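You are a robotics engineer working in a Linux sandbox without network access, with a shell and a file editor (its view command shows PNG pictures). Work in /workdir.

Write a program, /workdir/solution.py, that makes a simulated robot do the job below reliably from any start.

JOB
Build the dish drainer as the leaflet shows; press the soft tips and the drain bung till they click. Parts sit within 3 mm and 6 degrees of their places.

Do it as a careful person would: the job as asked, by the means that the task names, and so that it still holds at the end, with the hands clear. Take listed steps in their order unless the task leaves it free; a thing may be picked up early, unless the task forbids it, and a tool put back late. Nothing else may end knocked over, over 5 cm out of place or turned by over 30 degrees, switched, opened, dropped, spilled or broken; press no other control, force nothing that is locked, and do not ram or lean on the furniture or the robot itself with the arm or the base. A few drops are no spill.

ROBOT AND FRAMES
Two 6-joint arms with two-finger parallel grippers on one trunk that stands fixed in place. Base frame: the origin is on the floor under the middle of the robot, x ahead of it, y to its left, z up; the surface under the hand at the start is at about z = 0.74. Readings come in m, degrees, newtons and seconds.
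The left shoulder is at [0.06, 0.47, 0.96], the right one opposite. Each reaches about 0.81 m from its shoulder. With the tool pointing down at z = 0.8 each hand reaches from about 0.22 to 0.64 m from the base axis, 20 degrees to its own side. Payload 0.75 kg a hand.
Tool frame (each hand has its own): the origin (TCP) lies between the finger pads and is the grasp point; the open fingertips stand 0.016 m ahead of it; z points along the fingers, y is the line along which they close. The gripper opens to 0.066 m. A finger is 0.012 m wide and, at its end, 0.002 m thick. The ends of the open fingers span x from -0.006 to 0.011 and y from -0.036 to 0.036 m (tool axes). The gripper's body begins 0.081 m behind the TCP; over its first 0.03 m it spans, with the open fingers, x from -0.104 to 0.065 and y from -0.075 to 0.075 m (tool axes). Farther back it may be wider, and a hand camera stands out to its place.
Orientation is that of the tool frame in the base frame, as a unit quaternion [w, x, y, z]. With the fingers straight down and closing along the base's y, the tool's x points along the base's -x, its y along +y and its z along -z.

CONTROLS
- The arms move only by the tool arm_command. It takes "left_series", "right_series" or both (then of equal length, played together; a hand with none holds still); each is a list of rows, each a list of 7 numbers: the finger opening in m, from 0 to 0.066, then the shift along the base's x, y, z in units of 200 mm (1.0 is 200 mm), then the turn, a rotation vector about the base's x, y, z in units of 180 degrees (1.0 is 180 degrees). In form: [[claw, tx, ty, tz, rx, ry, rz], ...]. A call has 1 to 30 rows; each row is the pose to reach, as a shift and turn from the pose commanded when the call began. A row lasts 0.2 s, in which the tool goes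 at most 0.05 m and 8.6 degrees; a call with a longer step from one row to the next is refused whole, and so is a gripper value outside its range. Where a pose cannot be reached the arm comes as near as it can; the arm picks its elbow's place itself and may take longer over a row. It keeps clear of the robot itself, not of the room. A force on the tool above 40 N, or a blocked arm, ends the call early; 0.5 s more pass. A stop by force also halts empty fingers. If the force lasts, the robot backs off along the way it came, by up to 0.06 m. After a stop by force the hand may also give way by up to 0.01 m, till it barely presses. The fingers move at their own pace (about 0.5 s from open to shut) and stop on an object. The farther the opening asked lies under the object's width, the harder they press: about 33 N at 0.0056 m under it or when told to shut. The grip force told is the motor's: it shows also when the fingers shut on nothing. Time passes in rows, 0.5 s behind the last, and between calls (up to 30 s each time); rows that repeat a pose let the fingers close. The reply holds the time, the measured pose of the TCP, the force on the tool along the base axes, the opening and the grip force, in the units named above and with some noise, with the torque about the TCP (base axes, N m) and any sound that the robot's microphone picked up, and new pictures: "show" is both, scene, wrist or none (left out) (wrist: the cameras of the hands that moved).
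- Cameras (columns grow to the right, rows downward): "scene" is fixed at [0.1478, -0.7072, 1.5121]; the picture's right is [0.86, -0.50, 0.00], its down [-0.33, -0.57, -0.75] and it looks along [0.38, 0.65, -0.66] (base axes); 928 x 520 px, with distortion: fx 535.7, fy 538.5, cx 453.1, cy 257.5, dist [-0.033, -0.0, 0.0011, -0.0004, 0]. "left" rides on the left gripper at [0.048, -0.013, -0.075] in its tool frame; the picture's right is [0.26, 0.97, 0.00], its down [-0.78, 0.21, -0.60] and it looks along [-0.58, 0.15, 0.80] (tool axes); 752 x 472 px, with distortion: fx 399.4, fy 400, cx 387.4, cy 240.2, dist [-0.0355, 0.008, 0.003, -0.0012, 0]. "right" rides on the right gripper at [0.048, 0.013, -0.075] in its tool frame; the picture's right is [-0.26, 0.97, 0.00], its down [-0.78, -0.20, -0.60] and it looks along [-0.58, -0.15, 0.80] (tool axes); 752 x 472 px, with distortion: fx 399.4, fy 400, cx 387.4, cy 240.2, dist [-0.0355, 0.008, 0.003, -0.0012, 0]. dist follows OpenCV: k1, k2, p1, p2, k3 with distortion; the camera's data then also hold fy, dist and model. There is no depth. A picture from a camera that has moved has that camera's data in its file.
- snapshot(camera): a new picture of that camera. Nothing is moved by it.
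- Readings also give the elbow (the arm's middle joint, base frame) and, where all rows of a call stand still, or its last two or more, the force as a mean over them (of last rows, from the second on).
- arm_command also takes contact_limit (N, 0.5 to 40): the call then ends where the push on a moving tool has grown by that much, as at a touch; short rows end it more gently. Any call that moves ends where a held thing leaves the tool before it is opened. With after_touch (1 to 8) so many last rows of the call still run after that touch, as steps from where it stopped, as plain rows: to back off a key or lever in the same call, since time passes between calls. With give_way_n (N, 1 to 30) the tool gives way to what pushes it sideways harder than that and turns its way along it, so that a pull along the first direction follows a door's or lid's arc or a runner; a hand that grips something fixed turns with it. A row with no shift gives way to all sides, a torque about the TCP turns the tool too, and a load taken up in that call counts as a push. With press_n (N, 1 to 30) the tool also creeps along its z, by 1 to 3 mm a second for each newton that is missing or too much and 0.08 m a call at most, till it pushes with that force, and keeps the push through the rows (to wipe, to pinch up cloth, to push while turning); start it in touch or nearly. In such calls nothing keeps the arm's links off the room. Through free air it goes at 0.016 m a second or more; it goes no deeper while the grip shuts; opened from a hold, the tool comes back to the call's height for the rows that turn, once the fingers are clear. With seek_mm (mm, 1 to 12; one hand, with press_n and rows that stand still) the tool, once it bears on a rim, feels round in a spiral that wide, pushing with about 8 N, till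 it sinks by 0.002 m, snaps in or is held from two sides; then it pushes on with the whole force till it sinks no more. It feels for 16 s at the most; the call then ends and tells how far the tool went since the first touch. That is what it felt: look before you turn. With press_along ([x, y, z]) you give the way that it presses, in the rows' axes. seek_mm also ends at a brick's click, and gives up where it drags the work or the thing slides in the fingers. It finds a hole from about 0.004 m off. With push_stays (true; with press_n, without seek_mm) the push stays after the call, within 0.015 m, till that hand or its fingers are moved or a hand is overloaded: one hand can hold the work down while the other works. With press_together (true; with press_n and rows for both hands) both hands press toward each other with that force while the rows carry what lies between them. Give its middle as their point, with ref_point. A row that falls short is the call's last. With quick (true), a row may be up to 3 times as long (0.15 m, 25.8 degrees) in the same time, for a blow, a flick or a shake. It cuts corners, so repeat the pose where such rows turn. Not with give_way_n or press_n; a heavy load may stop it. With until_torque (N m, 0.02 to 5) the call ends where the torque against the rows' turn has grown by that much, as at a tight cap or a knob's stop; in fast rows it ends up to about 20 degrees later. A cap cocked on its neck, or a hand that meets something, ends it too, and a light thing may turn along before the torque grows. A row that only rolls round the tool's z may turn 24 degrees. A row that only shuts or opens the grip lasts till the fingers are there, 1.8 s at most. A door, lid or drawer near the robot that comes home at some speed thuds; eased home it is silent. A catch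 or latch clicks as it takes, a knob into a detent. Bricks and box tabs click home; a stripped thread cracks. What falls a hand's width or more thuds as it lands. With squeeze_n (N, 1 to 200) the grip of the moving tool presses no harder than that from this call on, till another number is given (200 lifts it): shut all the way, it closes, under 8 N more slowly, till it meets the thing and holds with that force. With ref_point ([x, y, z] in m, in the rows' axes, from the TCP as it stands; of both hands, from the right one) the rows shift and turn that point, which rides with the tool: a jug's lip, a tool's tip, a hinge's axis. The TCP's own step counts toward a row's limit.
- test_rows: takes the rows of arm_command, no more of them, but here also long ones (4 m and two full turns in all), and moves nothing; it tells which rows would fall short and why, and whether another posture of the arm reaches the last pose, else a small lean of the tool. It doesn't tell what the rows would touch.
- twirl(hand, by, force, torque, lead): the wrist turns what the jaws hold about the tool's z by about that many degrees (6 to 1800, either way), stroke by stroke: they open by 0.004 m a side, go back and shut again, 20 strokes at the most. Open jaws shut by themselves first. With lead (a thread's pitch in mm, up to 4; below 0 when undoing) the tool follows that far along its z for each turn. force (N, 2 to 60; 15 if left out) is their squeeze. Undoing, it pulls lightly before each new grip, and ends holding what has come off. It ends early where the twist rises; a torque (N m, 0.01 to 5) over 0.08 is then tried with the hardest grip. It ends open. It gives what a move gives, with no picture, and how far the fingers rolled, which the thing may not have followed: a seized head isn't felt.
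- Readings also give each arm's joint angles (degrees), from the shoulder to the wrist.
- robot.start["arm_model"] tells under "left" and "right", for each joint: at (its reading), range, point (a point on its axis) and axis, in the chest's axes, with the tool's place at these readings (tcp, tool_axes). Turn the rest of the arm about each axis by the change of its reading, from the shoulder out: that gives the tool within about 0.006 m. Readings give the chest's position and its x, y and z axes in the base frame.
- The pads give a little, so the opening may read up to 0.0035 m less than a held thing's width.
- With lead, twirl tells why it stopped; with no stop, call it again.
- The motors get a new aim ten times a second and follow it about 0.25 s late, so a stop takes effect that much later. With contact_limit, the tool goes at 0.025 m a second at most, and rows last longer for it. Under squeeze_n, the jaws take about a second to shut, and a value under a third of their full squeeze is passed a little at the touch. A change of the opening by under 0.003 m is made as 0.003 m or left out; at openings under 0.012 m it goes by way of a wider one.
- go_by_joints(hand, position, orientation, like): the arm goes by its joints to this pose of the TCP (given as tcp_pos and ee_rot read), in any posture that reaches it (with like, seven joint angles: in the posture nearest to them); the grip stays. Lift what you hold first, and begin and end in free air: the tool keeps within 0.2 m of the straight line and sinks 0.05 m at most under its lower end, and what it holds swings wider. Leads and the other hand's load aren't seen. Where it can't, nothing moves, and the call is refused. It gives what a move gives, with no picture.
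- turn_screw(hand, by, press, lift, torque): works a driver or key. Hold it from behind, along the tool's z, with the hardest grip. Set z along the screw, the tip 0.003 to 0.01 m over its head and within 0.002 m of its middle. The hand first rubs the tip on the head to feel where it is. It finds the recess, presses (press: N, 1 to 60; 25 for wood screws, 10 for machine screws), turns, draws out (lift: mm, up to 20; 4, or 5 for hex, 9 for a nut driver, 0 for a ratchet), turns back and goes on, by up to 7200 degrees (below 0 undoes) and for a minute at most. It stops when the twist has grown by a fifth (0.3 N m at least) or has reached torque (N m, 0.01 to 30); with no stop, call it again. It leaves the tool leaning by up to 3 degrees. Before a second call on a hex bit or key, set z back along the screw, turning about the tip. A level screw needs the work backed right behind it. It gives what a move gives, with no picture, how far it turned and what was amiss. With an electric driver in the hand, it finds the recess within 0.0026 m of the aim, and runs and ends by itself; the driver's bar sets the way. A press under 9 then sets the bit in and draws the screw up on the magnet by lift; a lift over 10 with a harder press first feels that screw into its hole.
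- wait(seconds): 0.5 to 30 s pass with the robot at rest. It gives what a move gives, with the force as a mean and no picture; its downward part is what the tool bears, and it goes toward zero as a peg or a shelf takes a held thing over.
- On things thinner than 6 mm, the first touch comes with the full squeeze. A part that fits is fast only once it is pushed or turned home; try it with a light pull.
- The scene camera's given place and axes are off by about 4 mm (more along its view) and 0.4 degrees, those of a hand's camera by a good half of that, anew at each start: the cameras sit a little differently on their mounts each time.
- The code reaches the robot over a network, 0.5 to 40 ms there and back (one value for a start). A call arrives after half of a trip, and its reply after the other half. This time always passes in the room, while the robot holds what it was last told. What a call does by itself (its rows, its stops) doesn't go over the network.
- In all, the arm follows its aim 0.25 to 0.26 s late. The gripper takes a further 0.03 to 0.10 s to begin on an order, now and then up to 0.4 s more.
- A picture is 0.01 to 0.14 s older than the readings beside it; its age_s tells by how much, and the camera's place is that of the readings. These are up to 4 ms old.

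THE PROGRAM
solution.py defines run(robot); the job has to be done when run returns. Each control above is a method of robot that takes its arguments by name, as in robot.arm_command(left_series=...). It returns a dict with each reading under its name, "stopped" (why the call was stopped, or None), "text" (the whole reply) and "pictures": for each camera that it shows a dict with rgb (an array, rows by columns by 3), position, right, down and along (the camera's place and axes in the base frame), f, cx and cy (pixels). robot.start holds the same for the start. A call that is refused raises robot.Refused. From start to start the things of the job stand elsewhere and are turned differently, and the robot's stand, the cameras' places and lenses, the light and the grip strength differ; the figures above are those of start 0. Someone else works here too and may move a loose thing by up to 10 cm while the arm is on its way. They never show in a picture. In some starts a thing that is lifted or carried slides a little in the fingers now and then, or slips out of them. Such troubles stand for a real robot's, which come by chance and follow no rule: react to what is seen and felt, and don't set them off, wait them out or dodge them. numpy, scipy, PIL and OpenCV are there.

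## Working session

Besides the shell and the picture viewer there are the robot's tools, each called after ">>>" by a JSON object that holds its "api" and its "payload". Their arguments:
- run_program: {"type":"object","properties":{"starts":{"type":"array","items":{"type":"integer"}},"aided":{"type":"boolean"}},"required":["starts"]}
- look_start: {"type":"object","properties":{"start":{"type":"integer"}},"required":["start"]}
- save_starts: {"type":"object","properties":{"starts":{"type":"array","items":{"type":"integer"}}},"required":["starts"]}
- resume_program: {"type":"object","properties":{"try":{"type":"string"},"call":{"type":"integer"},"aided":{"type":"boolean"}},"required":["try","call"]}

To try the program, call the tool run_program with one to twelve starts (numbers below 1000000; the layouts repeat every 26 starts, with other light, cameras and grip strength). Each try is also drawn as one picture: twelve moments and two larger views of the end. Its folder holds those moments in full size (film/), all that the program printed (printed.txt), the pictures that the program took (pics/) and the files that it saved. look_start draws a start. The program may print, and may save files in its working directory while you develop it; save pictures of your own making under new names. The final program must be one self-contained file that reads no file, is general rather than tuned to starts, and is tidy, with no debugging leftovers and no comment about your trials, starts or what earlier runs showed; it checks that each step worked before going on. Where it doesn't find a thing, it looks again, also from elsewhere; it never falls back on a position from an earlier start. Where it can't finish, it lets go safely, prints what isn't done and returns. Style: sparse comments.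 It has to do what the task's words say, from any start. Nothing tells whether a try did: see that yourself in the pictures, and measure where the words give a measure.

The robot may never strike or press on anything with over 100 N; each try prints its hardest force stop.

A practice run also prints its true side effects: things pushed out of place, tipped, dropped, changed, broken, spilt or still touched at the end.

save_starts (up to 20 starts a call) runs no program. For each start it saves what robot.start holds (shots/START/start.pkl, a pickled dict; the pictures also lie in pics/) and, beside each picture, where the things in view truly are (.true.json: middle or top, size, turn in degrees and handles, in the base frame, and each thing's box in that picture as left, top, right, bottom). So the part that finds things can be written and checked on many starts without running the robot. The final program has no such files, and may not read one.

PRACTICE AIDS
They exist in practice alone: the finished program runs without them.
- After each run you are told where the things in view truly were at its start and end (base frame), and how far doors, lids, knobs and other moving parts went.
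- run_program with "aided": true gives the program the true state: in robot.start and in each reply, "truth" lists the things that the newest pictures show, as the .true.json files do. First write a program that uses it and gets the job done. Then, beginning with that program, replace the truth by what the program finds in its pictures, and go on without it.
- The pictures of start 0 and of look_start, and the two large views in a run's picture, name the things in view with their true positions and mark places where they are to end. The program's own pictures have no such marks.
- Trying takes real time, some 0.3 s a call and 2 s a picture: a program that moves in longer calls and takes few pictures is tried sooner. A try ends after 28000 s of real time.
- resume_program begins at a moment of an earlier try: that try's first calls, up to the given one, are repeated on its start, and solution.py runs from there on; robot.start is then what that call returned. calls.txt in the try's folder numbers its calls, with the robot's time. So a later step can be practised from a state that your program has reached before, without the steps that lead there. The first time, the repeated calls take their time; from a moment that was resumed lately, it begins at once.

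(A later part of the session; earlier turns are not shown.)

```bash
cd /workdir && cat src/c_kit.py src/d_arm.py
```

```text
# ---------------------------------------------------------------- the tray and its board

TABLE = .74
BOARD, FLOOR, RIM = .012, .019, .0307
BOARD_LOW, BOARD_HIGH = np.array([-.1194, -.399]), np.array([.1995, .399])
TRAY_HALF = np.array([.0962, .1511])
PEG_SOCKETS = np.array([(68, 120 - 52 * k, 38.4) for k in range(4)]) * MM
HOOP_SOCKETS = np.array([(x, 125 - 32 * k, 34.4) for k in range(6) for x in (-67, 23)]) * MM
DRAIN = np.array([-77, -108, 24.9]) * MM
CUP_SEATS = {'teal': np.array([-.018, -.108, FLOOR]), 'white': np.array([.052, -.108, FLOOR])}
PEG_HOLDERS = np.array([(5, -205 - 50 * k, 28.2) for k in range(4)]) * MM
HOOP_HOLDERS = np.array([(x, 185 + 36 * k, 26.3) for k in range(6) for x in (-55, 35)]) * MM
BUNG_HOLDER = np.array([125, 200, 19.1]) * MM
DIVIDER_HOLDER = np.array([130, 290, 35]) * MM
SIDES = np.array([EX, EY, -EX, -EY])


def rounded(half, r, z, step=.006):
    """Points and outward normals of a rectangle with round corners."""
    P, O = [], []
    for k, o in enumerate(SIDES):
        a = np.pi / 2 * (k + np.arange(.125, 1, .25))
        arc = np.c_[np.cos(a), np.sin(a), 0 * a]
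        inner = np.r_[half - r, 0]
        t = SIDES[(k + 1) % 4]
        length = abs(t @ inner)
        straight = o * (abs(o @ inner) + r) + np.outer(np.linspace(-length, length, int(2 * length / step) + 2), t)
        P += [straight, (o + t) * inner + arc * r]
        O += [np.tile(o, (len(straight), 1)), arc]
    return np.vstack(P) + EZ * z, np.vstack(O)


def socket_edges(tops, r, eye, hole, chamfer):
    inside = rings(tops - EZ * chamfer, hole, GREY, 1, n=12)
    D = eye - inside[:, :3]
    at_top = inside[:, 6:9] * hole + D * chamfer / D[:, 2:]
    heights = np.outer(np.linspace(.15, .85, 4), EZ) * (FLOOR - tops[0, 2])
    wall = rod((tops[:, None] + heights).reshape(-1, 3), EZ, r, eye, GREY, 1, .6, .003)
    foot = rings(tops * [1, 1, 0] + EZ * FLOOR, r, GREY, 1, .4)
    return [rings(tops, r, GREY, -1), inside[norm(at_top, axis=1) <= hole + .8 * chamfer + 1e-6], wall, foot[facing(foot, eye) > .12]]


def rail_edges(eye):
    out = []
    for seat in CUP_SEATS.values():
        for o in SIDES:
            t = np.cross(EZ, o)
            for d, face, top in ((.02665, -o, .0085), (.0305, o, .0111)):
                P = seat + o * d + np.outer(np.linspace(-.017, .017, 8), t)
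                seen = (eye - P) @ face / (eye - P)[:, 2] > .2
                out.append(edges(P + EZ * top, t, EZ, GREY, 1, .7, .005)[seen])
                if not (abs(P[0, 0] - .017) < .006 and face @ o > 0):
                    out.append(edges(P, t, face, GREY, 1, .7, .005)[seen])
    return out


def kit_edges(eye):
    """Edges of all that is fixed on the board."""
    out = socket_edges(PEG_SOCKETS, .00894, eye, .00488, .0016) + socket_edges(HOOP_SOCKETS, .0069, eye, .0029, .0016)
    out += socket_edges(DRAIN[None], .0104, eye, .0059, 0) + rail_edges(eye)
    P, O = rounded(TRAY_HALF, .0128, RIM)
    rim = edges(P, np.cross(EZ, O), O, GREY, 1, 1, .005)
    P, O = rounded(TRAY_HALF + [.0025, 0], .0174, BOARD)
    foot = edges(P, np.cross(EZ, O), O, GREY, 1, .5, .005)
    out += [rim[facing(rim, eye) < .1], foot[facing(foot, eye) > .4]]
    C = corners(np.r_[BOARD_LOW, 0], np.r_[BOARD_HIGH, 0])[[4, 6, 2, 0, 4]]
    for a, b, o in zip(C, C[1:], SIDES):
        out.append(line(a + (b - a) * .02, b - (b - a) * .02, o, YELLOW, -1, .5, .008))
        out[-1][:, 2] = 0 if (eye - a) @ o > 0 else BOARD
    for tops, r, limit in ((HOOP_HOLDERS, .00706, -.6), (PEG_HOLDERS, .00914, -.5), (BUNG_HOLDER, .01, -1)):
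        E = rings(tops, r, WHITE, -1)
        out.append(E[facing(E, eye) > limit])
    return np.vstack(out + [rings(BUNG_HOLDER, .006, WHITE, 1)])


def ground(P):
    """Height of the table, board or tray floor under the points."""
    xy = P[..., :2]
    return np.where((np.abs(xy) < TRAY_HALF).all(-1), FLOOR, np.where(((xy > BOARD_LOW) & (xy < BOARD_HIGH)).all(-1), BOARD, 0.))


def fixtures():
    """Balls that fill the rim, sockets, rails and holders."""
    P, O = rounded(TRAY_HALF, .0128, RIM, .005)
    out = [balls(P - O * .002 - EZ * .002, .0028), balls((P - O * .002 - EZ * .011)[::2], .0055)]
    for tops, r in ((PEG_SOCKETS, .009), (HOOP_SOCKETS, .007), (DRAIN, .0104), (PEG_HOLDERS, .009), (HOOP_HOLDERS, .007), (BUNG_HOLDER, .01)):
        out += [balls(rings(tops - EZ * .002, r - .002, 0, 0, n=8)[:, :3], .0028), balls(tops - EZ * (r + .001), r)]
    for seat in CUP_SEATS.values():
        out += [chain(seat + o * .0286 + np.outer([-.017, .017], np.cross(EZ, o)) + EZ * .009, .0028, .005) for o in SIDES]
    x, y, z = grid(np.linspace(-.023, .023, 9), (-.0045, .0045), (-.003, -.011, -.019))
    return np.vstack(out + [balls(DIVIDER_HOLDER + np.c_[x, y, z], .004)])


def find_kit(pic):
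    """Pose of the kit in the robot's frame, from the dark tray on its pale board, or None."""
    cell = .004
    xs, ys = np.arange(.1, 1., cell), np.arange(-.75, .75, cell)
    P = np.stack(np.meshgrid(xs, ys, [TABLE + .018], indexing='ij'), -1)[:, :, 0]
    uv, seen = pic.project(P), pic.shows(P)
    grey, yellow = (pic.sample(pic.layer(kind), uv) for kind in (GREY, YELLOW))
    if seen.sum() < 1000:
        return None
    dark = np.clip((np.percentile(grey[seen], 80) - grey - .35) / .3, 0, 1) * seen
    wood = np.clip((yellow - np.percentile(yellow[seen], 30) - .1) / .15, 0, 1) * (1 - dark) * seen
    x, y = np.meshgrid(np.arange(-62, 63) * cell, np.arange(-115, 116) * cell, indexing='ij')
    found = []
    for yaw in np.arange(-24, 25, 3) * DEG:
        own = np.stack([x, y], -1) @ rot_z(yaw)[:2, :2]
        tray = (np.abs(own) < TRAY_HALF).all(-1)
        board = ((own > BOARD_LOW) & (own < BOARD_HIGH)).all(-1)
        score = sum(cv2.filter2D(a.astype(np.float32), -1, b.astype(np.float32), borderType=cv2.BORDER_CONSTANT)
                    for a, b in ((dark, tray * 1. - .3 * (board & ~tray)), (wood, board * 1.5 - tray * 3. - .5)))
        i, j = np.unravel_index(score.argmax(), score.shape)
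        found.append((score[i, j], pose([xs[i], ys[j], TABLE], rot_z(yaw))))
    found.sort(key=lambda f: -f[0])
    prior = spread([.02, .02, .004], np.array([.4, .4, 3]) * DEG)
    best = max((Fit([pic], kit_edges, T, prior, (12, 8, 5, 3, 2)) for _, T in found[:2]), key=lambda f: f.support)
    return best.T if best.share > .3 and best.support > 60 else None


# ---------------------------------------------------------------- arms

UPPER_ARM, FOREARM, WRIST = np.array([.05955, 0, .3]), .3, .1997
LOW, HIGH = np.array([-170, -95, 24, -165, 15, -168]) * DEG, np.array([170, 68.5, 160, 165, 108, 168]) * DEG
STIFFNESS = np.array([43, 265, 227, 10, 37, 10.])
SAG = np.array([0, .147, .095, 1., .25, 0]) * DEG
SLACK, SLACK_PER_LOAD = np.array([.17, .45, .1, .13, .19, .13]) * DEG, np.array([0, .078, .1, 0, 0, 0]) * DEG
WIDE = .066
FINGER = np.array([wedge((-1.6, 8.4, 0, 2.2, 16.7), (-22, 21, 0, 27, -40)), wedge((-26, 29, 4, 27, -40), (-26, 29, 6, 27, -72))])
PALM = np.array([corners(low, high) for low, high in (((-38, -76, -104), (32, 76, -70)), ((30, -25, -96), (65, 25, -69)),
                                                      ((-118, -30, -137), (-30, 30, -92)), ((-30, -30, -225), (30, 30, -100)))]) * MM
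LINK = .036


def frames(q):
    """The hand's pose and each joint's place and axis, in the shoulder's frame."""
    R, turned = np.eye(3), []
    for joint, axis in enumerate((2, 1, 1, 2, 1, 2)):
        R = R @ about(axis, q[..., joint])
        turned.append(R)
    elbow = turned[1] @ UPPER_ARM
    wrist = elbow + turned[2][..., 2] * FOREARM
    return (pose(wrist + R[..., 2] * WRIST, R), np.stack([0 * elbow, 0 * elbow, elbow, wrist, wrist, wrist], -2),
            np.stack([M[..., axis] for M, axis in zip(turned, (2, 1, 1, 2, 1, 2))], -2))


def joints_for(T):
    """Joint angles, elbow up, for hand poses in the shoulder's frame; NaN where they are out of reach."""
    wrist = T[..., :3, 3] - T[..., :3, 2] * WRIST
    r, upper, bend = np.hypot(wrist[..., 0], wrist[..., 1]), norm(UPPER_ARM), np.arctan2(UPPER_ARM[0], UPPER_ARM[2])
    c = (r * r + wrist[..., 2] ** 2 - upper ** 2 - FOREARM ** 2) / (2 * upper * FOREARM)
    b = np.where(np.abs(c) < 1, np.arccos(np.clip(c, -1, 1)), np.nan)
    q1 = np.arctan2(wrist[..., 1], wrist[..., 0])
    q2 = np.arctan2(r, wrist[..., 2]) - np.arctan2(FOREARM * np.sin(b), upper + FOREARM * c) - bend
    M = np.swapaxes(rot_z(q1) @ rot_y(q2 + b + bend), -1, -2) @ T[..., :3, :3]
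    return np.stack([q1, q2, b + bend, np.arctan2(M[..., 1, 2], M[..., 0, 2]), np.arccos(np.clip(M[..., 2, 2], -1, 1)),
                     np.arctan2(M[..., 2, 1], -M[..., 2, 0])], -1)


def leeway(q):
    """How far the joints are from their nearest limit; negative where they are past it or out of reach."""
    return np.nan_to_num(np.minimum(q - LOW, HIGH - q).min(-1), nan=-1.)


def jacobian(q):
    T, places, spindles = frames(q)
    return np.vstack([np.cross(spindles, T[:3, 3] - places).T, spindles.T])


def loads(q):
    """Torque of the arm's own weight on each joint."""
    T, places, spindles = frames(q)
    elbow, wrist = places[..., 2, :], places[..., 3, :]
    torque = 0
    for middle, mass, joints in ((elbow / 2, 1., 2), ((elbow + wrist) / 2, 1.2, 3), (wrist + T[..., :3, 2] * .09, .9, 5)):
        torque = torque - 9.81 * mass * np.cross(spindles, middle[..., None, :] - places)[..., 2] * (np.arange(6) < joints)
    return torque


def aims_for(q, move, bias=np.zeros((2, 6))):
    """What the soft joints must be told so that they arrive at q by this move."""
    load, way = loads(q), np.clip(move / (.05 * DEG), -1, 1)
    return q - SAG * load + (SLACK + SLACK_PER_LOAD * np.abs(load)) * way + (bias[0] * (1 - way) + bias[1] * (1 + way)) / 2


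def rows_between(a, b):
    """How many rows at top speed the hand needs from joint angles a to b."""
    T = frames(np.linspace(a, b, 7))[0]
    turning = np.arccos(np.clip(((T[1:, ..., :3, :3] * T[:-1, ..., :3, :3]).sum((-1, -2)) - 1) / 2, -1, 1))
    return np.maximum(norm(np.diff(T[..., :3, 3], axis=0), axis=-1) / .046, turning / .14).max(0) * 6


@functools.lru_cache(64)
def gripper(opening):
    """The gripper's solids and points on their edges, in the hand's frame."""
    finger = FINGER + EY * opening / 2
    fingers = np.concatenate([finger, finger * [1, -1, 1]])
    return np.concatenate([fingers, PALM]), np.vstack([skin(fingers[::2], .014), skin(fingers[1::2], .03), skin(PALM, .04)])


def finger_edges(width):
    out = []
    for s in (1, -1):
        def at(*v):
            return (np.array(v) * MM + EY * width / 2) * [1, s, 1]
        for a, b, outward in ((at(8.39, 2.07, 16.68), at(19.04, 24.74, -36), [1, s, 1]),
                              (at(-1.58, 0, 16.68), at(-21.34, 5.44, -40), [-1, -.3 * s, 0])):
            out.append(line(a + (b - a) * .03, a + (b - a) * .8, outward, LIT, 1, step=.0012))
        out.append(line(at(-.6, 0, 16.68), at(7.4, 0, 16.68), [0, -s, .3], LIT, 1, step=.0006))
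    return np.vstack(out)


class Arm:
    """One arm. Its true base, joint zeros and camera mount are worked out from what its camera sees."""

    def __init__(self, robot, name):
        self.robot, self.name, self.side = robot, name, 1 if name == 'left' else -1
        s = self.side
        self.shoulder = np.add(robot.start['chest position'], robot.start['arm_model'][name]['point'][1])
        self.nominal = pose([.0477, -.0126 * s, -.0748], nearest_rotation(
            np.array([[.256 * s, -.7757, -.5769], [.9667, .2053 * s, .1529 * s], [0, -.5968, .8024]])))
        self.mount, self.zero, self.base = self.nominal, np.zeros(6), None
        self.errors, self.sightings, self.finger_fit = np.zeros(18), [], None
        self.prior = np.diag(1 / np.r_[[.012] * 3, np.array([.7, .7, .7, .8, .8, .8, 2.2, 2.2, 2.2]) * DEG,
                                       [.002] * 3, [.25 * DEG] * 3] ** 2)
        self.cov = np.linalg.inv(self.prior)
        self.opening, self.held, self.grip, self.grip_info, self.grip_width = WIDE, None, None, None, 0
        self.park = np.array([5 * s, -25, 115, 0, 80, 0]) * DEG
        self.read(robot.start)
        self.aim, self.bias, self.clicks = aims_for(self.q, 0), np.zeros((2, 6)), 0
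        self.synced = False

    def read(self, reply):
        told = np.array(reply[self.name + '_joint angles'])[[0, 1, 3, 4, 5, 6]] * DEG
        q = told * [-self.side, 1, 1, -self.side, 1, -self.side]
        R = Rotation.from_quat(np.roll(reply[self.name + '_ee_rot'], -1)).as_matrix()
        miss = offset(pose(reply[self.name + '_tcp_pos'] - self.shoulder, R), frames(q)[0])
        w = np.repeat([1 / 1e-4, 1 / 1.5e-3], 3)
        self.q = q + np.linalg.lstsq(np.vstack([jacobian(q) * w[:, None], np.eye(6) / 8e-4]), np.r_[miss * w, np.zeros(6)], rcond=None)[0]
        self.width = reply[self.name + '_width']

    def hand(self, q=None):
        return self.base @ frames((self.q if q is None else q) + self.zero)[0]

    def solve(self, T):
        return joints_for(inverse(self.base) @ T) - self.zero

    def bones(self, q):
        """Places of the shoulder, elbow and wrist."""
        return moved(self.base, frames(q + self.zero)[1][..., 1:4, :])

    def solids(self, q=None, opening=None):
        q = self.q if q is None else q
        opening = round(self.width if opening is None else opening, 3)
        P = self.bones(q)
        across = np.cross(P[1] - P[0], P[2] - P[1])
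        links = [moved(pose(a, axes(b - a, across)), corners([-LINK] * 3, (LINK, LINK, norm(b - a) + LINK / 2))) for a, b in zip(P, P[1:])]
        return np.concatenate([moved(self.hand(q), gripper(opening)[0]), links])

    def place(self, kit):
        self.base = self.rough_base = inverse(kit) @ pose(self.shoulder)

    def camera(self, q):
        """The camera's pose and how it moves with the 18 errors."""
        T, places, spindles = frames(q + self.zero)
        T, places, spindles = self.base @ T, moved(self.base, places), spindles @ self.base[:3, :3].T
        C = T @ self.mount
        places, spindles = np.vstack([np.tile(self.base[:3, 3], (3, 1)), places]), np.vstack([np.eye(3), spindles])
        J = np.zeros((6, 18))
        J[:3, :3], J[:3, 3:12], J[3:, 3:12] = np.eye(3), np.cross(spindles, C[:3, 3] - places).T, spindles.T
        J[:3, 12:15] = J[3:, 15:] = T[:3, :3]
        return C, J

    def calibrate(self):
        """Fits the errors to the sightings so far; those near in time and posture count most."""
        self.sightings = self.sightings[:8] + self.sightings[8:][-22:]
        for _ in range(2 if len(self.sightings) > 8 else 4):
            H, g = self.prior.copy(), -self.prior @ self.errors
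            if self.finger_fit:
                W = softened(self.finger_fit.info, spread(.15 * MM, .08 * DEG))
                H[12:, 12:] += W
                g[12:] += W @ offset(self.finger_fit.T, self.mount)
            for age, (q, T, info) in enumerate(self.sightings[::-1]):
                C, J = self.camera(q)
                doubt = .12 + min(.4, norm(q - self.sightings[-1][0])) + .012 * age
                W, r = softened(info, spread(doubt * MM, .17 * doubt * DEG)), offset(T, C)
                W = W / (1 + r @ W @ r / 40) if len(self.sightings) > 4 else W
                H += J.T @ W @ J
                g += J.T @ W @ r
            self.cov = np.linalg.inv(H)
            self.errors = self.errors + self.cov @ g
            self.base, self.zero = nudged(self.rough_base, self.errors[:6]), self.errors[6:12]
            self.mount = nudged(self.nominal, self.errors[12:])

    def fit_fingers(self, pic):
        kept, pic.T = pic.T, self.nominal
        fit = fit_camera(pic, finger_edges(self.width), spread(.002, .22 * DEG), (30, 24, 16, 10, 6, 4, 3, 2), self.mount, .06)
        pic.T = kept
        if fit.share > .45 and (not self.finger_fit or fit.support > self.finger_fit.support):
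            self.finger_fit = fit
            self.calibrate()

    def send(self, aims, **options):
        """Plays joint aims, one for each row; too long steps are split."""
        aims = np.vstack([self.aim, aims])
        counts = np.ceil(rows_between(aims[:-1], aims[1:]) * .95 + 1e-6).astype(int)
        aims = np.vstack([np.linspace(a, b, n + 1)[1:] for a, b, n in zip(aims, aims[1:], counts)])
        for first in range(0, len(aims), 30):
            start, piece = frames(self.aim)[0], aims[first:first + 30]
            rows = [np.r_[self.opening, offset(T, start) / np.repeat([.2, np.pi], 3)].tolist() for T in frames(piece)[0]]
            reply = self.robot.arm_command(**{self.name + '_series': rows}, **(options if first + 30 >= len(aims) else {}))
            self.read(reply)
            self.aim = piece[-1]
            self.clicks += 'click' in reply['text']
            if reply['stopped']:
                self.aim, self.synced = aims_for(self.q, 0), False
                break
        return reply

    def sync(self):
        """Tells the arm a pose outright, so that it is known what later rows count from."""
        aim = aims_for(self.q, 0)
        T = frames(aim)[0]
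        self.read(self.robot.go_by_joints(hand=self.name, position=(T[:3, 3] + self.shoulder).tolist(),
                                          orientation=np.roll(Rotation.from_matrix(T[:3, :3]).as_quat(), 1).tolist()))
        self.aim, self.synced = aim, True

    def follow(self, path, pace=1., free=True, **options):
        """Goes from one set of joint angles to the next and eases to a halt. Free moves teach it the joints' friction."""
        aims = []
        for a, b in zip([self.q] + path, path):
            steps = np.linspace(0, 1, int(rows_between(a, b) / pace) + 2)
            if b is path[-1]:
                steps = np.r_[steps[:-1], 1 - steps[1] * np.array([.4, .1] if len(steps) > 2 else []), 1, 1]
            aims.append(aims_for(a + np.outer(steps, b - a), b - a, self.bias))
        reply = self.send(np.vstack(aims), **options)
        if reply['stopped']:
            raise Trouble(f'the {self.name} arm was stopped: {reply["stopped"]}')
        if free:
            self.learn(self.q - a, b - a)
        return reply

    def learn(self, made, meant):
        spare = np.clip(self.aim - aims_for(self.q, meant), -.6 * DEG, .6 * DEG)
        for joint in np.nonzero((np.abs(meant) > .05 * DEG) | (np.abs(made) > .05 * DEG))[0]:
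            self.bias[int(meant[joint] > 0), joint] = spare[joint]

    def reach(self, T):
        q = self.solve(T)
        if leeway(q) < -3 * DEG or np.abs(q - self.q).max() > 1.2:
            raise Trouble(f'the {self.name} arm cannot reach on')
        return q

    def slide(self, T, pace=.25, free=True, **options):
        """Takes the hand to the pose T in a straight line."""
        start = self.hand()
        way = offset(T, start)
        steps = np.linspace(0, 1, int(max(norm(way[:3]) / .046, norm(way[3:]) / .14) / pace) + 2)
        steps = np.r_[steps[:-1], [1 - steps[1] / 3] * (len(steps) > 2), 1]
        self.reach(T)
        Q = np.array([self.reach(nudged(start, way * s)) for s in steps])
        meant = np.gradient(Q, steps, axis=0)
        reply = self.send(aims_for(Q, meant, self.bias)[np.r_[:len(Q), -1]], **options)
        if reply['stopped']:
            raise Trouble(f'the {self.name} arm was stopped: {reply["stopped"]}')
        if free:
            self.learn(self.q - Q[0], meant[-1])
        return reply

    def settle(self, T, point=np.zeros(3), within=.0005):
        """Brings the hand to the pose T till this point of it is near enough to its place."""
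        for _ in range(4):
            miss = moved(self.hand(), point) - moved(T, point)
            note('   settle', miss * 1e3, self.bias.ravel() / DEG)  #D
            if norm(miss * [1, 1, .6]) < within:
                break
            self.slide(T)

    def push(self, T, force):
        """Leans on the work at the hand pose T with about this force, straight down."""
        q = self.reach(T)
        give = jacobian(q)[:3].T @ (-EZ * force) / STIFFNESS
        aim = aims_for(q, self.reach(raised(T, -.004)) - q, self.bias) + give
        return self.send(np.linspace(self.aim, aim, 4)[[1, 2, 3, 3]])

    def ease(self):
        """Stops leaning."""
        self.send([aims_for(self.q, 0, self.bias)] * 2)

    def open(self, opening, **options):
        self.opening = min(opening, WIDE)
        self.send([self.aim] * 3, **options)
```

```bash
cd /workdir && cat src/e_shape.py src/f_room.py
```

```text
# ---------------------------------------------------------------- shapes of the parts
# Each part's frame has its origin in the middle of the end that goes down and its z pointing up as built.

PLAY = .012
RIBBED = .05


def leaning(degrees):
    """Direction in the xz plane that leans so far from straight down."""
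    return np.array([np.sin(degrees * DEG), 0, -np.cos(degrees * DEG)])


class Shape:
    """Edges, solid, resting poses and grasps of one kind of part; spins are the turns that leave it the same.
    It may be set down in its first few rests (lays) to change the grasp, or else be passed from hand to hand."""
    lays, tint, core = 0, None, .004

    def __init__(self, middle, solid, hull, spins, rests):
        self.middle, self.solid, self.hull = np.array(middle) * MM, solid, hull
        self.spins = pose(R=rot_z(np.arange(spins) * 2 * np.pi / spins))
        self.rests = [pose(R=R) @ pose(-self.middle) for R in rests]
        self.size = norm(hull - self.middle, axis=1).max()
        self.grasps, self.widths, self.costs = np.zeros((0, 4, 4)), np.zeros(0), np.zeros(0)

    def add_grasp(self, point, pointing, closing, depth, width, cost=0.):
        """The point (mm) is to lie between the pads, depth mm ahead of the hand's origin."""
        for R in axes(pointing, np.outer([1, -1], closing)):
            T = pose((point - R @ [3, 0, depth]) * MM, R)
            P = moved(inverse(backed(T, np.array([0, .02, .04]))), self.solid[:, :3])
            if (gap(gripper(min(width * MM + PLAY, WIDE))[0], P) - self.solid[:, 3]).min() > .003:
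                self.grasps = np.concatenate([self.grasps, [T]])
                self.widths, self.costs = np.r_[self.widths, width * MM], np.r_[self.costs, cost]

    def yaws(self, rest, step):
        """The resting pose turned about the vertical, without turns that look alike."""
        period = 2 * np.pi / len(self.spins) if abs(rest[2, 2]) > .99 else 2 * np.pi
        return pose(R=rot_z(np.arange(0, period - 1e-6, period if period < .3 else step))) @ rest

    def set_down(self, T):
        """The poses T, raised or lowered till they touch the ground."""
        hull = moved(T, self.hull)
        return raised(T, (ground(hull) - hull[..., 2]).max(-1))


class Turned(Shape):
    """A part that is round about z. Its outline (radius, height in mm) runs from the bottom's middle to the top's."""

    def __init__(self, outline, layer, solid, rests):
        self.outline, self.layer = np.array(outline, float) * MM, layer
        hull = np.vstack([rings(EZ * z, r, 0, 0, n=10)[:, :3] for r, z in self.outline[1:-1]])
        super().__init__((0, 0, outline[-1][1] / 2), solid, hull, 24, [rot_y(a * DEG) for a in rests])

    def add_stubby_grasps(self, high, low):
        """Across the body from either end; when it lies, also by both ends or from rim to rim."""
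        for lean in (0, 20, 35, 45, 55, 65, 78, 90, 102, 115, 125, 135, 160, 180):
            for depth, cost in ((10.5, 0), (13.5, .5)):
                self.add_grasp((0, 0, high if lean < 70 else low if lean > 110 else (high + low) / 2), leaning(lean), EY, depth, 18, cost)
        section = np.vstack([np.c_[0 * self.outline[:, 0], self.outline * [side, 1]] for side in (1, -1)]) / MM
        for skew, lean in zip(*grid((-62, -25, 25, 62, 90), (-48, -40, -25, 25, 40, 48))):
            closing = rot_x(skew * DEG) @ EY
            ends = section[np.argsort(section @ closing)[[0, -1]]] * [1, skew != 90, 1]
            pointing = EX * np.cos(lean * DEG) + np.cross(EX, closing) * np.sin(lean * DEG)
            self.add_grasp(ends.mean(0), pointing, closing, 12.5, 28 if skew != 90 else np.ptp(ends[:, 2]), 1.5)

    def contains(self, P):
        r, z = self.outline.T
        return np.hypot(P[..., 0], P[..., 1]) < np.interp(P[..., 2], z + np.arange(len(z)) * 1e-9, r, 0, 0) - .0004

    def edges(self, eye):
        r, z = self.outline.T
        N = unit(np.c_[np.diff(z), -np.diff(r)])
        far, side = np.hypot(eye[0], eye[1]), np.arctan2(eye[1], eye[0])
        need = N[:, 0] * r[:-1] - N[:, 1] * (eye[2] - z[:-1])
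        out = []
        for i in np.nonzero(np.abs(need) < N[:, 0] * far)[0]:
            for a in side + np.arccos(need[i] / (N[i, 0] * far)) * np.array([1, -1]):
                o = np.array([np.cos(a), np.sin(a), 0])
                out.append(line(o * r[i] + EZ * z[i], o * r[i + 1] + EZ * z[i + 1], o * N[i, 0] + EZ * N[i, 1], self.layer, -1, step=.002))
        for i in range(1, len(N)):
            if N[i - 1, 0] * N[i, 1] > N[i - 1, 1] * N[i, 0]:
                E = rings(EZ * z[i], r[i], self.layer, -1, n=28)
                ahead = E[:, 6:9] @ eye
                E[:, 6:9] = unit(E[:, 6:9] * (N[i - 1, 0] + N[i, 0]) + EZ * (N[i - 1, 1] + N[i, 1]))
                out.append(E[(N[i - 1, 0] * ahead > need[i - 1]) != (N[i, 0] * ahead > need[i])])
        E = np.vstack(out)
        sight = E[:, None, :3] + unit(eye - E[:, :3])[:, None] * np.arange(-.024, .0241, .002)[:, None]
        return E[~self.contains(sight).any(1)]


class Tip(Turned):
    name, lays, tint, core = 'tip', 2, (TEAL, .4), .006

    def __init__(self):
        super().__init__([(0, 0), (7.6, 0), (9, 1.4), (9, 16.4), (5, 20), (0, 20)], TEAL, balls([(0, 0, .007), (0, 0, .012)], .0097), (0, 90, 139, 180))
        self.add_stubby_grasps(11.5, 7.5)

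    def edges(self, eye):
        if unit(eye)[2] > -.2:
            return super().edges(eye)
        bore, mouth = rings(EZ * .0012, .0049, GREY, 1, 1.2, 20), rings((0, 0, 0), .0062, GREY, 1, 1.2, 20)
        sight = eye - bore[:, :3]
        shown = norm((bore[:, :3] - sight * .0012 / sight[:, 2:])[:, :2], axis=1) < .0062
        return np.vstack([super().edges(eye), bore[shown], mouth[~shown]])


class Bung(Turned):
    name, lays, tint, core = 'bung', 1, (ORANGE, .55), .006

    def __init__(self):
        super().__init__([(0, 0), (4.8, 0), (5.8, 1.2), (5.8, 7.8), (7.2, 7.8), (8.8, 9.3), (8.8, 22.8), (7.3, 25), (0, 25)], ORANGE,
                         np.array([(0, 0, .005, .0063), (0, 0, .015, .0097), (0, 0, .018, .0097)]), (90, 180))
        self.add_stubby_grasps(18.5, 15)


class Peg(Turned):
    name, tint, core, BAND = 'peg', (ORANGE, .3), .004, (.088, .096)

    def __init__(self):
        super().__init__([(0, 0), (4, 0), (5, 1), (5, 99), (4, 100), (0, 100)], ORANGE, chain([(0, 0, .004), (0, 0, .096)], .0054, .005), (90,))
        for lean in (20, 35, 45, 55, 65, 80, 90, 105, 120):
            for height, cost in ((86, 0), (68, .05), (50, .2), (36, .4)):
                self.add_grasp((0, 0, height), leaning(lean), EY, 7, 10, cost)
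                if 75 < lean < 110:
                    self.add_grasp((0, 0, height), leaning(lean), EY, 13.5, 10, cost + 1)

    def edges(self, eye):
        E = super().edges(eye)
        E[(E[:, 2] > self.BAND[0]) & (E[:, 2] < self.BAND[1]), 9] = TEAL
        out = [E]
        for z, sign in zip(self.BAND, (1, -1)):
            E = rings(EZ * z, .005, TEAL, sign, 2, 28)
            out.append(E[facing(E, eye) > .35])
            out[-1][:, 6:9] = EZ
        return np.vstack(out)


class Hoop(Shape):
    name, WIRE, HALF, TOP, BEND = 'hoop', .003, .045, .0886, .022

    def __init__(self):
        a = np.linspace(0, np.pi / 2, 9)
        half = np.vstack([(self.HALF, 0, 0), np.c_[self.HALF + self.BEND * (np.cos(a) - 1), 0 * a, self.TOP + self.BEND * (np.sin(a) - 1)]])
        solid = chain(np.vstack([half, half[::-1] * [-1, 1, 1]]), self.WIRE, .004)
        self.path, self.ways = solid[:, :3], unit(np.gradient(solid[:, :3], axis=0))
        hull = np.vstack([self.path[np.r_[:len(solid):6, -1]] + self.WIRE * d for d in (EY, -EY)])
        super().__init__((0, 0, 52), solid, hull, 2, [rot_x(np.pi / 2)])
        for lean, bearing in zip(*grid((0, 15, 30, 40, 50, 60, 75, 90), range(-90, 91, 15))):
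            pointing = rot_z(bearing * DEG) @ leaning(lean)
            if abs(pointing[0]) < .8 and (lean or not bearing):
                closing = unit(np.cross(pointing, EX))
                self.add_grasp((0, 0, self.TOP / MM), pointing, closing, 8, 6, closing[2] ** 2 + pointing[0] ** 2)

    def edges(self, eye):
        ends = [line(c - d * .002, c + d * .002, -EZ, ANY, 0, 2, .001) for c in self.path[[0, -1]] for d in [unit(np.cross(eye - c, EZ))]]
        for E in ends:
            sight = eye - E[0, :3]
            E[:, :3] += unit(sight * [1, 1, 0]) * np.sign(sight[2]) * .002
        return np.vstack([rod(self.path[1:-1], self.ways[1:-1], self.WIRE, eye, ANY, 0, 1., .004)] + ends)


class Cup(Shape):
    """The teal cup has ribs on the walls at +x and -x, which take the divider."""
    lays, core, HALF, HEIGHT, CORNER, WALL, SLOTS = 2, .02, .026, .085, .006, .0025, np.arange(2, 7) * .01

    def __init__(self, ribbed):
        self.ribbed, self.layer = ribbed, (TEAL, -1) if ribbed else (ANY, 0)
        self.name, self.tint = ('teal cup', (TEAL, .4)) if ribbed else ('white cup', (SLITS, .12))
        self.rim, self.out = rounded(np.full(2, self.HALF), self.CORNER, 0, .005)
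        solid = [balls(self.rim - self.out * .0015 + EZ * (self.HEIGHT - .0015), .002), balls((self.rim - self.out * .003)[::2] + EZ * .003, .004),
                 balls(np.c_[tuple(grid((-.017, 0, .017), (-.017, 0, .017), np.linspace(.01, .068, 5)))], .0095)]
        solid += [chain([c + EZ * .005, c + EZ * .08], .0045, .007) for c in corners((-.0213, -.0213, 0), (.0213, .0213, 0))[::2]]
        hull = np.c_[tuple(grid(np.linspace(-.026, .026, 4), np.linspace(-.026, .026, 4), (0, self.HEIGHT)))]
        super().__init__((0, 0, 42.5), np.vstack(solid), hull, 2 if ribbed else 4, [np.eye(3), rot_y(np.pi / 2), rot_y(np.pi)])
        for closing in (EY, EX)[:1 + ribbed]:
            for lean in (0, 20, 35, 45, 55, 65, 80, 90, 110, 130, 160, 180):
                for height, cost in ((72, 0), (58, .2)) if lean < 100 else ((20, 0), (40, .2)):
                    self.add_grasp((0, 0, height), axes(EZ, closing) @ leaning(lean), closing, 6, 52, cost)

    def edges(self, eye):
        along, out = np.cross(EZ, self.out), []
        seen = ((eye - self.rim) * self.out).sum(1) > 0
        for z, up in ((.0005, -1), (self.HEIGHT, 1)):
            E = edges(self.rim + EZ * z, along, unit(self.out + EZ * up), *self.layer, .55 + .15 * up, .004)
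            out.append(E[seen != ((eye[2] - z) * up > 0)])
        for c in corners(np.r_[[self.CORNER - self.HALF] * 2, 0], np.r_[[self.HALF - self.CORNER] * 2, 0])[::2]:
            E = rod(c + np.outer(np.linspace(.004, .081, 16), EZ), EZ, self.CORNER, eye, *self.layer, .7, .005)
            out.append(E[(E[:, 6:8] * c[:2] >= 0).all(1)])
        if unit(eye - EZ * self.HEIGHT)[2] > .2:
            out.append(edges(self.rim - self.out * self.WALL + EZ * self.HEIGHT, along, self.out, GREY, 1, .7, .004)[seen])
        u, z, s = grid(np.linspace(-.013, .013, 6), self.SLOTS, (-1, 1))
        ends, level = grid((-1, 1), self.SLOTS)
        layer = TEAL if self.ribbed else GREY
        for o in SIDES:
            if unit(eye - o * self.HALF - EZ * .04) @ o > .25:
                t = np.cross(EZ, o)
                out.append(edges(o * self.HALF + np.outer(u, t) + np.outer(z + s * .002, EZ), t, np.outer(s, EZ), layer, 1, 1, .005))
                out.append(edges(o * self.HALF + np.outer(ends * .0165, t) + np.outer(level, EZ), EZ, np.outer(ends, t), layer, 1, 1, .003))
        return np.vstack(out)

    def ribs(self, pics, T):
        """Above 0 where the walls at x look more ribbed than those at y; 0 where that cannot be seen."""
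        u, z = grid(np.linspace(-.009, .009, 25), np.linspace(.068, .08, 7))
        rough = [[], []]
        for pic in pics:
            for k, o in enumerate(SIDES):
                P = o * .021 + np.outer(u, np.cross(EZ, o)) + np.outer(z, EZ)
                sight = moved(inverse(T), pic.eye) - P
                at_rim = P + sight * ((self.HEIGHT - z) / np.maximum(sight[:, 2], 1e-6))[:, None]
                if (np.abs(at_rim[:, :2]) < .0235).all() and unit(sight[0]) @ o < -.15 and pic.shows(moved(T, P)).all():
                    profile = pic.sample(pic.layer(GREY), pic.project(moved(T, P))).reshape(25, 7).mean(1)
                    rough[k % 2].append(np.std(profile - np.polyval(np.polyfit(u[::7], profile, 2), u[::7])))
        note('  ribs', rough)  #D
        return np.log(np.mean(rough[0] or RIBBED) / np.mean(rough[1] or RIBBED))


class Divider(Shape):
    name, tint, core = 'divider', (ORANGE, .55), .015
    OUTLINE = np.array([(22, 0), (22, 80), (13.5, 80), (13.5, 102), (-13.5, 102), (-13.5, 80), (-22, 80), (-22, 0), (22, 0)]) * MM

    def __init__(self):
        self.rim = np.insert(self.OUTLINE, 1, 0, axis=1)
        inner = np.c_[tuple(grid(np.linspace(-.015, .015, 7), [0], np.linspace(.008, .073, 12)))]
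        tab = np.c_[tuple(grid((-.006, 0, .006), [0], (.08, .087, .094)))]
        solid = np.vstack([chain(self.rim * [.95, 1, .98] + EZ * .001, .002, .004), balls(inner, .0025), balls(tab, .0025)])
        super().__init__((0, 0, 48), solid, np.vstack([self.rim + EY * .0015, self.rim - EY * .0015]), 2, [rot_x(np.pi / 2)])
        for lean in (0, 20, 35, 45, 55, 65, 80, 90, 105, 120):
            for point, cost in (((0, 0, 95), 0), ((-4, 0, 62), .2), ((-8, 0, 45), .2), ((-8, 0, 25), .5)):
                self.add_grasp(point, leaning(lean), EY, 9, 3, cost)

    def edges(self, eye):
        out = []
        for a, b in zip(self.rim, self.rim[1:]):
            o = unit(np.cross(b - a, -EY))
            face = EY * np.sign(eye[1]) * (-1 if (eye - a) @ o > 0 else 1)
            out.append(line(a + (b - a) * .03 + face * .0015, b - (b - a) * .03 + face * .0015, o + face, ORANGE, -1, step=.003))
        return np.vstack(out)


class Leaflet:
    """The leaning card. Its origin is the middle of its lower edge."""
    LEAN = 29.6 * DEG
    FACE = pose((0, 0, .002), axes([-np.cos(LEAN), 0, np.sin(LEAN)], [np.sin(LEAN), 0, np.cos(LEAN)]))
    DARK = [[(79.6, 11), (187, 11), (187, 80), (79.6, 80)], [(-192, 213), (-102, 188.6), (-75, 226), (-166, 248.6)]]
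    CARD = [(-210, .5), (210, .5), (210, 301), (-210, 301)]

    def __init__(self):
        out = []
        for outline, look in [(self.CARD, (ANY, 0, .6))] + [(outline, (GREY, 1, 1.5)) for outline in self.DARK]:
            P = np.c_[outline + outline[:1], np.zeros(5)] * MM
            out += [line(a + (b - a) * .06, b - (b - a) * .06, unit(np.cross(b - a, EZ)), *look, step=.008) for a, b in zip(P, P[1:])]
        out[0][:, 9:11] = GREY, -1
        self.printed = placed(np.vstack(out), self.FACE)
        self.solid = moved(self.FACE, corners((-.212, -.01, -.06), (.212, .303, .002)))

    def edges(self, eye):
        return self.printed


def search(pics, shape, poses, shifts, keep, resting=True, count=70):
    """The best of these poses, each tried with all the shifts (and set down on the ground if resting)."""
    found = []
    for T in poses:
        D = shifts.copy()
        if resting:
            hull = moved(T, shape.hull)
            hull = hull[np.argsort(hull[:, 2])[:12], None] + D
            D[:, 2] += (ground(hull) - hull[..., 2]).max(0)
        score, mean = np.zeros(len(D)), D.mean(0)
        for pic in pics:
            at = pose(mean) @ T
            E = placed(shape.edges(moved(inverse(at), pic.eye)), at)
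            _, n, w = in_picture(pic, E)
            pick = thinned(w, count)
            if len(pick) < 4:
                continue
            E, n = E[pick], n[pick].astype(np.float32)
            X = (pic.local(E[:, :3])[:, None] + (D - mean) @ pic.T[:3, :3]).astype(np.float32)
            uv = pic.lens(X)
            seen = pic.open_at(uv, X[..., 2])
            for kind in np.unique(E[:, 9]):
                own = E[:, 9] == kind
                dot = (pic.sample(slopes(pic, int(kind)), uv[own]) * n[own, None]).sum(2)
                dot = np.maximum(np.where(E[own, 10:11] == 0, np.abs(dot), dot * E[own, 10:11]), 0)
                score += ((dot * dot * dot - np.where(E[own, 10:11] == 0, .25, .15)) * seen[own]).sum(0) * w.sum() / len(pick)
        for _ in range(2):
            k = score.argmax()
            found.append((score[k], pose(D[k]) @ T))
            score[norm(D - D[k], axis=1) < .007] = -1e9
    return [T for _, T in sorted(found, key=lambda f: -f[0])[:keep]]


def find_leaflet(pics):
    card = Leaflet()
    x, y = grid(np.arange(-.05, .05, .005), np.arange(-.16, .16, .005))
    starts = search(pics, card, pose((.25, 0, 0), rot_z(np.arange(-14, 15, 2) * DEG)), np.c_[x, y, 0 * x], 3, False, 110)
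    prior = spread([.02, .02, .003], np.array([.3, 1, 3]) * DEG)
    return max((Fit(pics, card.edges, T, prior) for T in starts), key=lambda f: f.support)


# ---------------------------------------------------------------- keeping clear of things

class Part:
    """A part, its pose T (None while it is lost) and the seat that it is built into."""

    def __init__(self, shape, T=None):
        self.shape, self.T, self.seat = shape, T, None
        self.info = spread(.004, 10 * DEG)
        self.sure = False

    @property
    def middle(self):
        return moved(self.T, self.shape.middle)


class Room:
    def __init__(self, arms, kit):
        self.arms, self.parts, self.fixed, self.wary = arms, [], fixtures(), True
        self.floors = np.array([corners((-.34, -.7, -.3), (.5, .7, 0)), corners(np.r_[BOARD_LOW, -.1], np.r_[BOARD_HIGH, BOARD]),
                                corners(np.r_[-TRAY_HALF, -.1], np.r_[TRAY_HALF, FLOOR])])
        robot = np.array([corners((-.3, -.7, 0), (.18, .7, .85)), corners((-.3, -.3, 0), (.14, .3, 2))])
        self.walls = np.concatenate([[corners((.44, -1, 0), (1, 1, 2)), corners((-1, .62, 0), (1, 1, 2))], moved(inverse(kit), robot.reshape(-1, 3)).reshape(-1, 8, 3)])
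        self.leaflet = corners((.18, -.34, 0), (.44, .34, .28))

    def other(self, arm):
        return self.arms[arm is self.arms[0]]

    def things(self, *without):
        """Balls of the parts, those in the hands included."""
        for arm in self.arms:
            if arm.held:
                arm.held.T = arm.hand() @ arm.grip
        return np.vstack([np.zeros((0, 4))] + [carried(p.T, p.shape.solid) for p in self.parts if p.T is not None and p not in without])

    def clearance(self, arm, Q, opening, without=(), loaded=True, other=None, berth=.012):
        """How far the arm stays from everything at the joint angles Q, up to 30 mm.
        other gives the other arm's solids, if not those that it has now; it is given a further berth."""
        other = self.other(arm).solids() if other is None else other
        H, bones = arm.hand(Q), arm.bones(Q)
        solids, points = gripper(round(opening, 3))
        B = np.vstack([self.fixed, self.things(arm.held, *without), balls(skin(other[:-2], .025), berth)])
        middle = moved(H, EZ * -.08)
        B = B[((B[:, :3] > middle.min(0) - .2) & (B[:, :3] < middle.max(0) + .2)).all(1)]
        least = np.full(len(Q), .03)
        for first in range(0, len(Q), 200):
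            X = moved(inverse(H[first:first + 200]).astype(np.float32), B[:, :3])
            i, j = np.nonzero((X[..., 2] < .06) & (X[..., 2] > -.26) & (np.abs(X[..., 1]) < .12) & (np.abs(X[..., 0] + .025) < .135))
            np.minimum.at(least, first + i, gap(solids, X[i, j]) - B[j, 3])
        along = np.linspace(0, 1, 8)[:, None]
        own = [(bones[:, 1:2] + (bones[:, 2:] - bones[:, 1:2]) * along, np.full(8, LINK))]
        if arm.held and loaded:
            own.append((moved(H @ arm.grip, arm.held.shape.solid[:, :3]), arm.held.shape.solid[:, 3]))
        tree = cKDTree(np.vstack([B[:, :3], EZ * 9]))
        for P, r in own:
            d, j = tree.query(P, 3, distance_upper_bound=r.max() + .04)
            least = np.minimum(least, (d - np.r_[B[:, 3], 0, 0][j] - r[:, None]).min((1, 2)))
        fixed = np.concatenate([self.floors, self.walls, [self.leaflet]] + [[corners((-.34, -.62, 0), (.3, .62, .125))]] * self.wary)
        for P, r in own + [(moved(H, points), 0)]:
            least = np.minimum(least, (gap(fixed, P) - r).min(1))
            if len(other):
                least = np.minimum(least, (gap(other, P) - r).min(1) - berth)
        return least

    def path(self, arm, goal, opening, margin=.014, **options):
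        """Joint angles by way of which the arm gets to the goal, or None."""
        ends = np.array([arm.q, goal])
        spare = np.minimum(self.clearance(arm, ends, opening, **options) - .003, margin)
        tips = arm.hand(ends)[:, :3, 3]
        nodes = [ends, [arm.park]] + [ends + (arm.park - ends) * s for s in (.25, .5)]
        for up, back in ((.04, 0), (.09, 0), (.15, 0), (.03, .05), (.08, .08)):
            nodes.append(arm.solve(raised(backed(arm.hand(ends), back), up)))
        nodes = np.vstack(nodes)
        nodes = np.vstack([nodes, (nodes[:, None] + nodes[None, :2]).reshape(-1, 6) / 2 - np.array([0, .25, 0, 0, 0, 0])])
        nodes = nodes[(leeway(nodes) > 0) | (np.arange(len(nodes)) < 2)]
        nodes = nodes[(self.clearance(arm, nodes, opening, **options) > margin * .7) | (np.arange(len(nodes)) < 2)]
        length = rows_between(*np.broadcast_arrays(nodes[:, None], nodes[None])) + 3
        tried = set()
        while len(tried) < 150:
            before = dijkstra(length, indices=1, return_predecessors=True)[1]
            way = [0]
            while way[-1] > 1 or len(way) == 1:
                way.append(before[way[-1]])
            if way[-1] < 0:
                break
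            for a, b in zip(way, way[1:]):
                if (a, b) not in tried:
                    tried.add((a, b))
                    Q = np.linspace(nodes[a], nodes[b], int(np.abs(nodes[b] - nodes[a]) @ [.7, .6, .5, .2, .3, .13] / .016) + 3)
                    need = (spare + .25 * norm(arm.hand(Q)[:, None, :3, 3] - tips, axis=2)).min(1)
                    if (self.clearance(arm, Q, opening, **options) < np.minimum(need, margin)).any():
                        length[a, b] = length[b, a] = 0
                        break
            else:
                return list(nodes[way[1:]])
        return None
```

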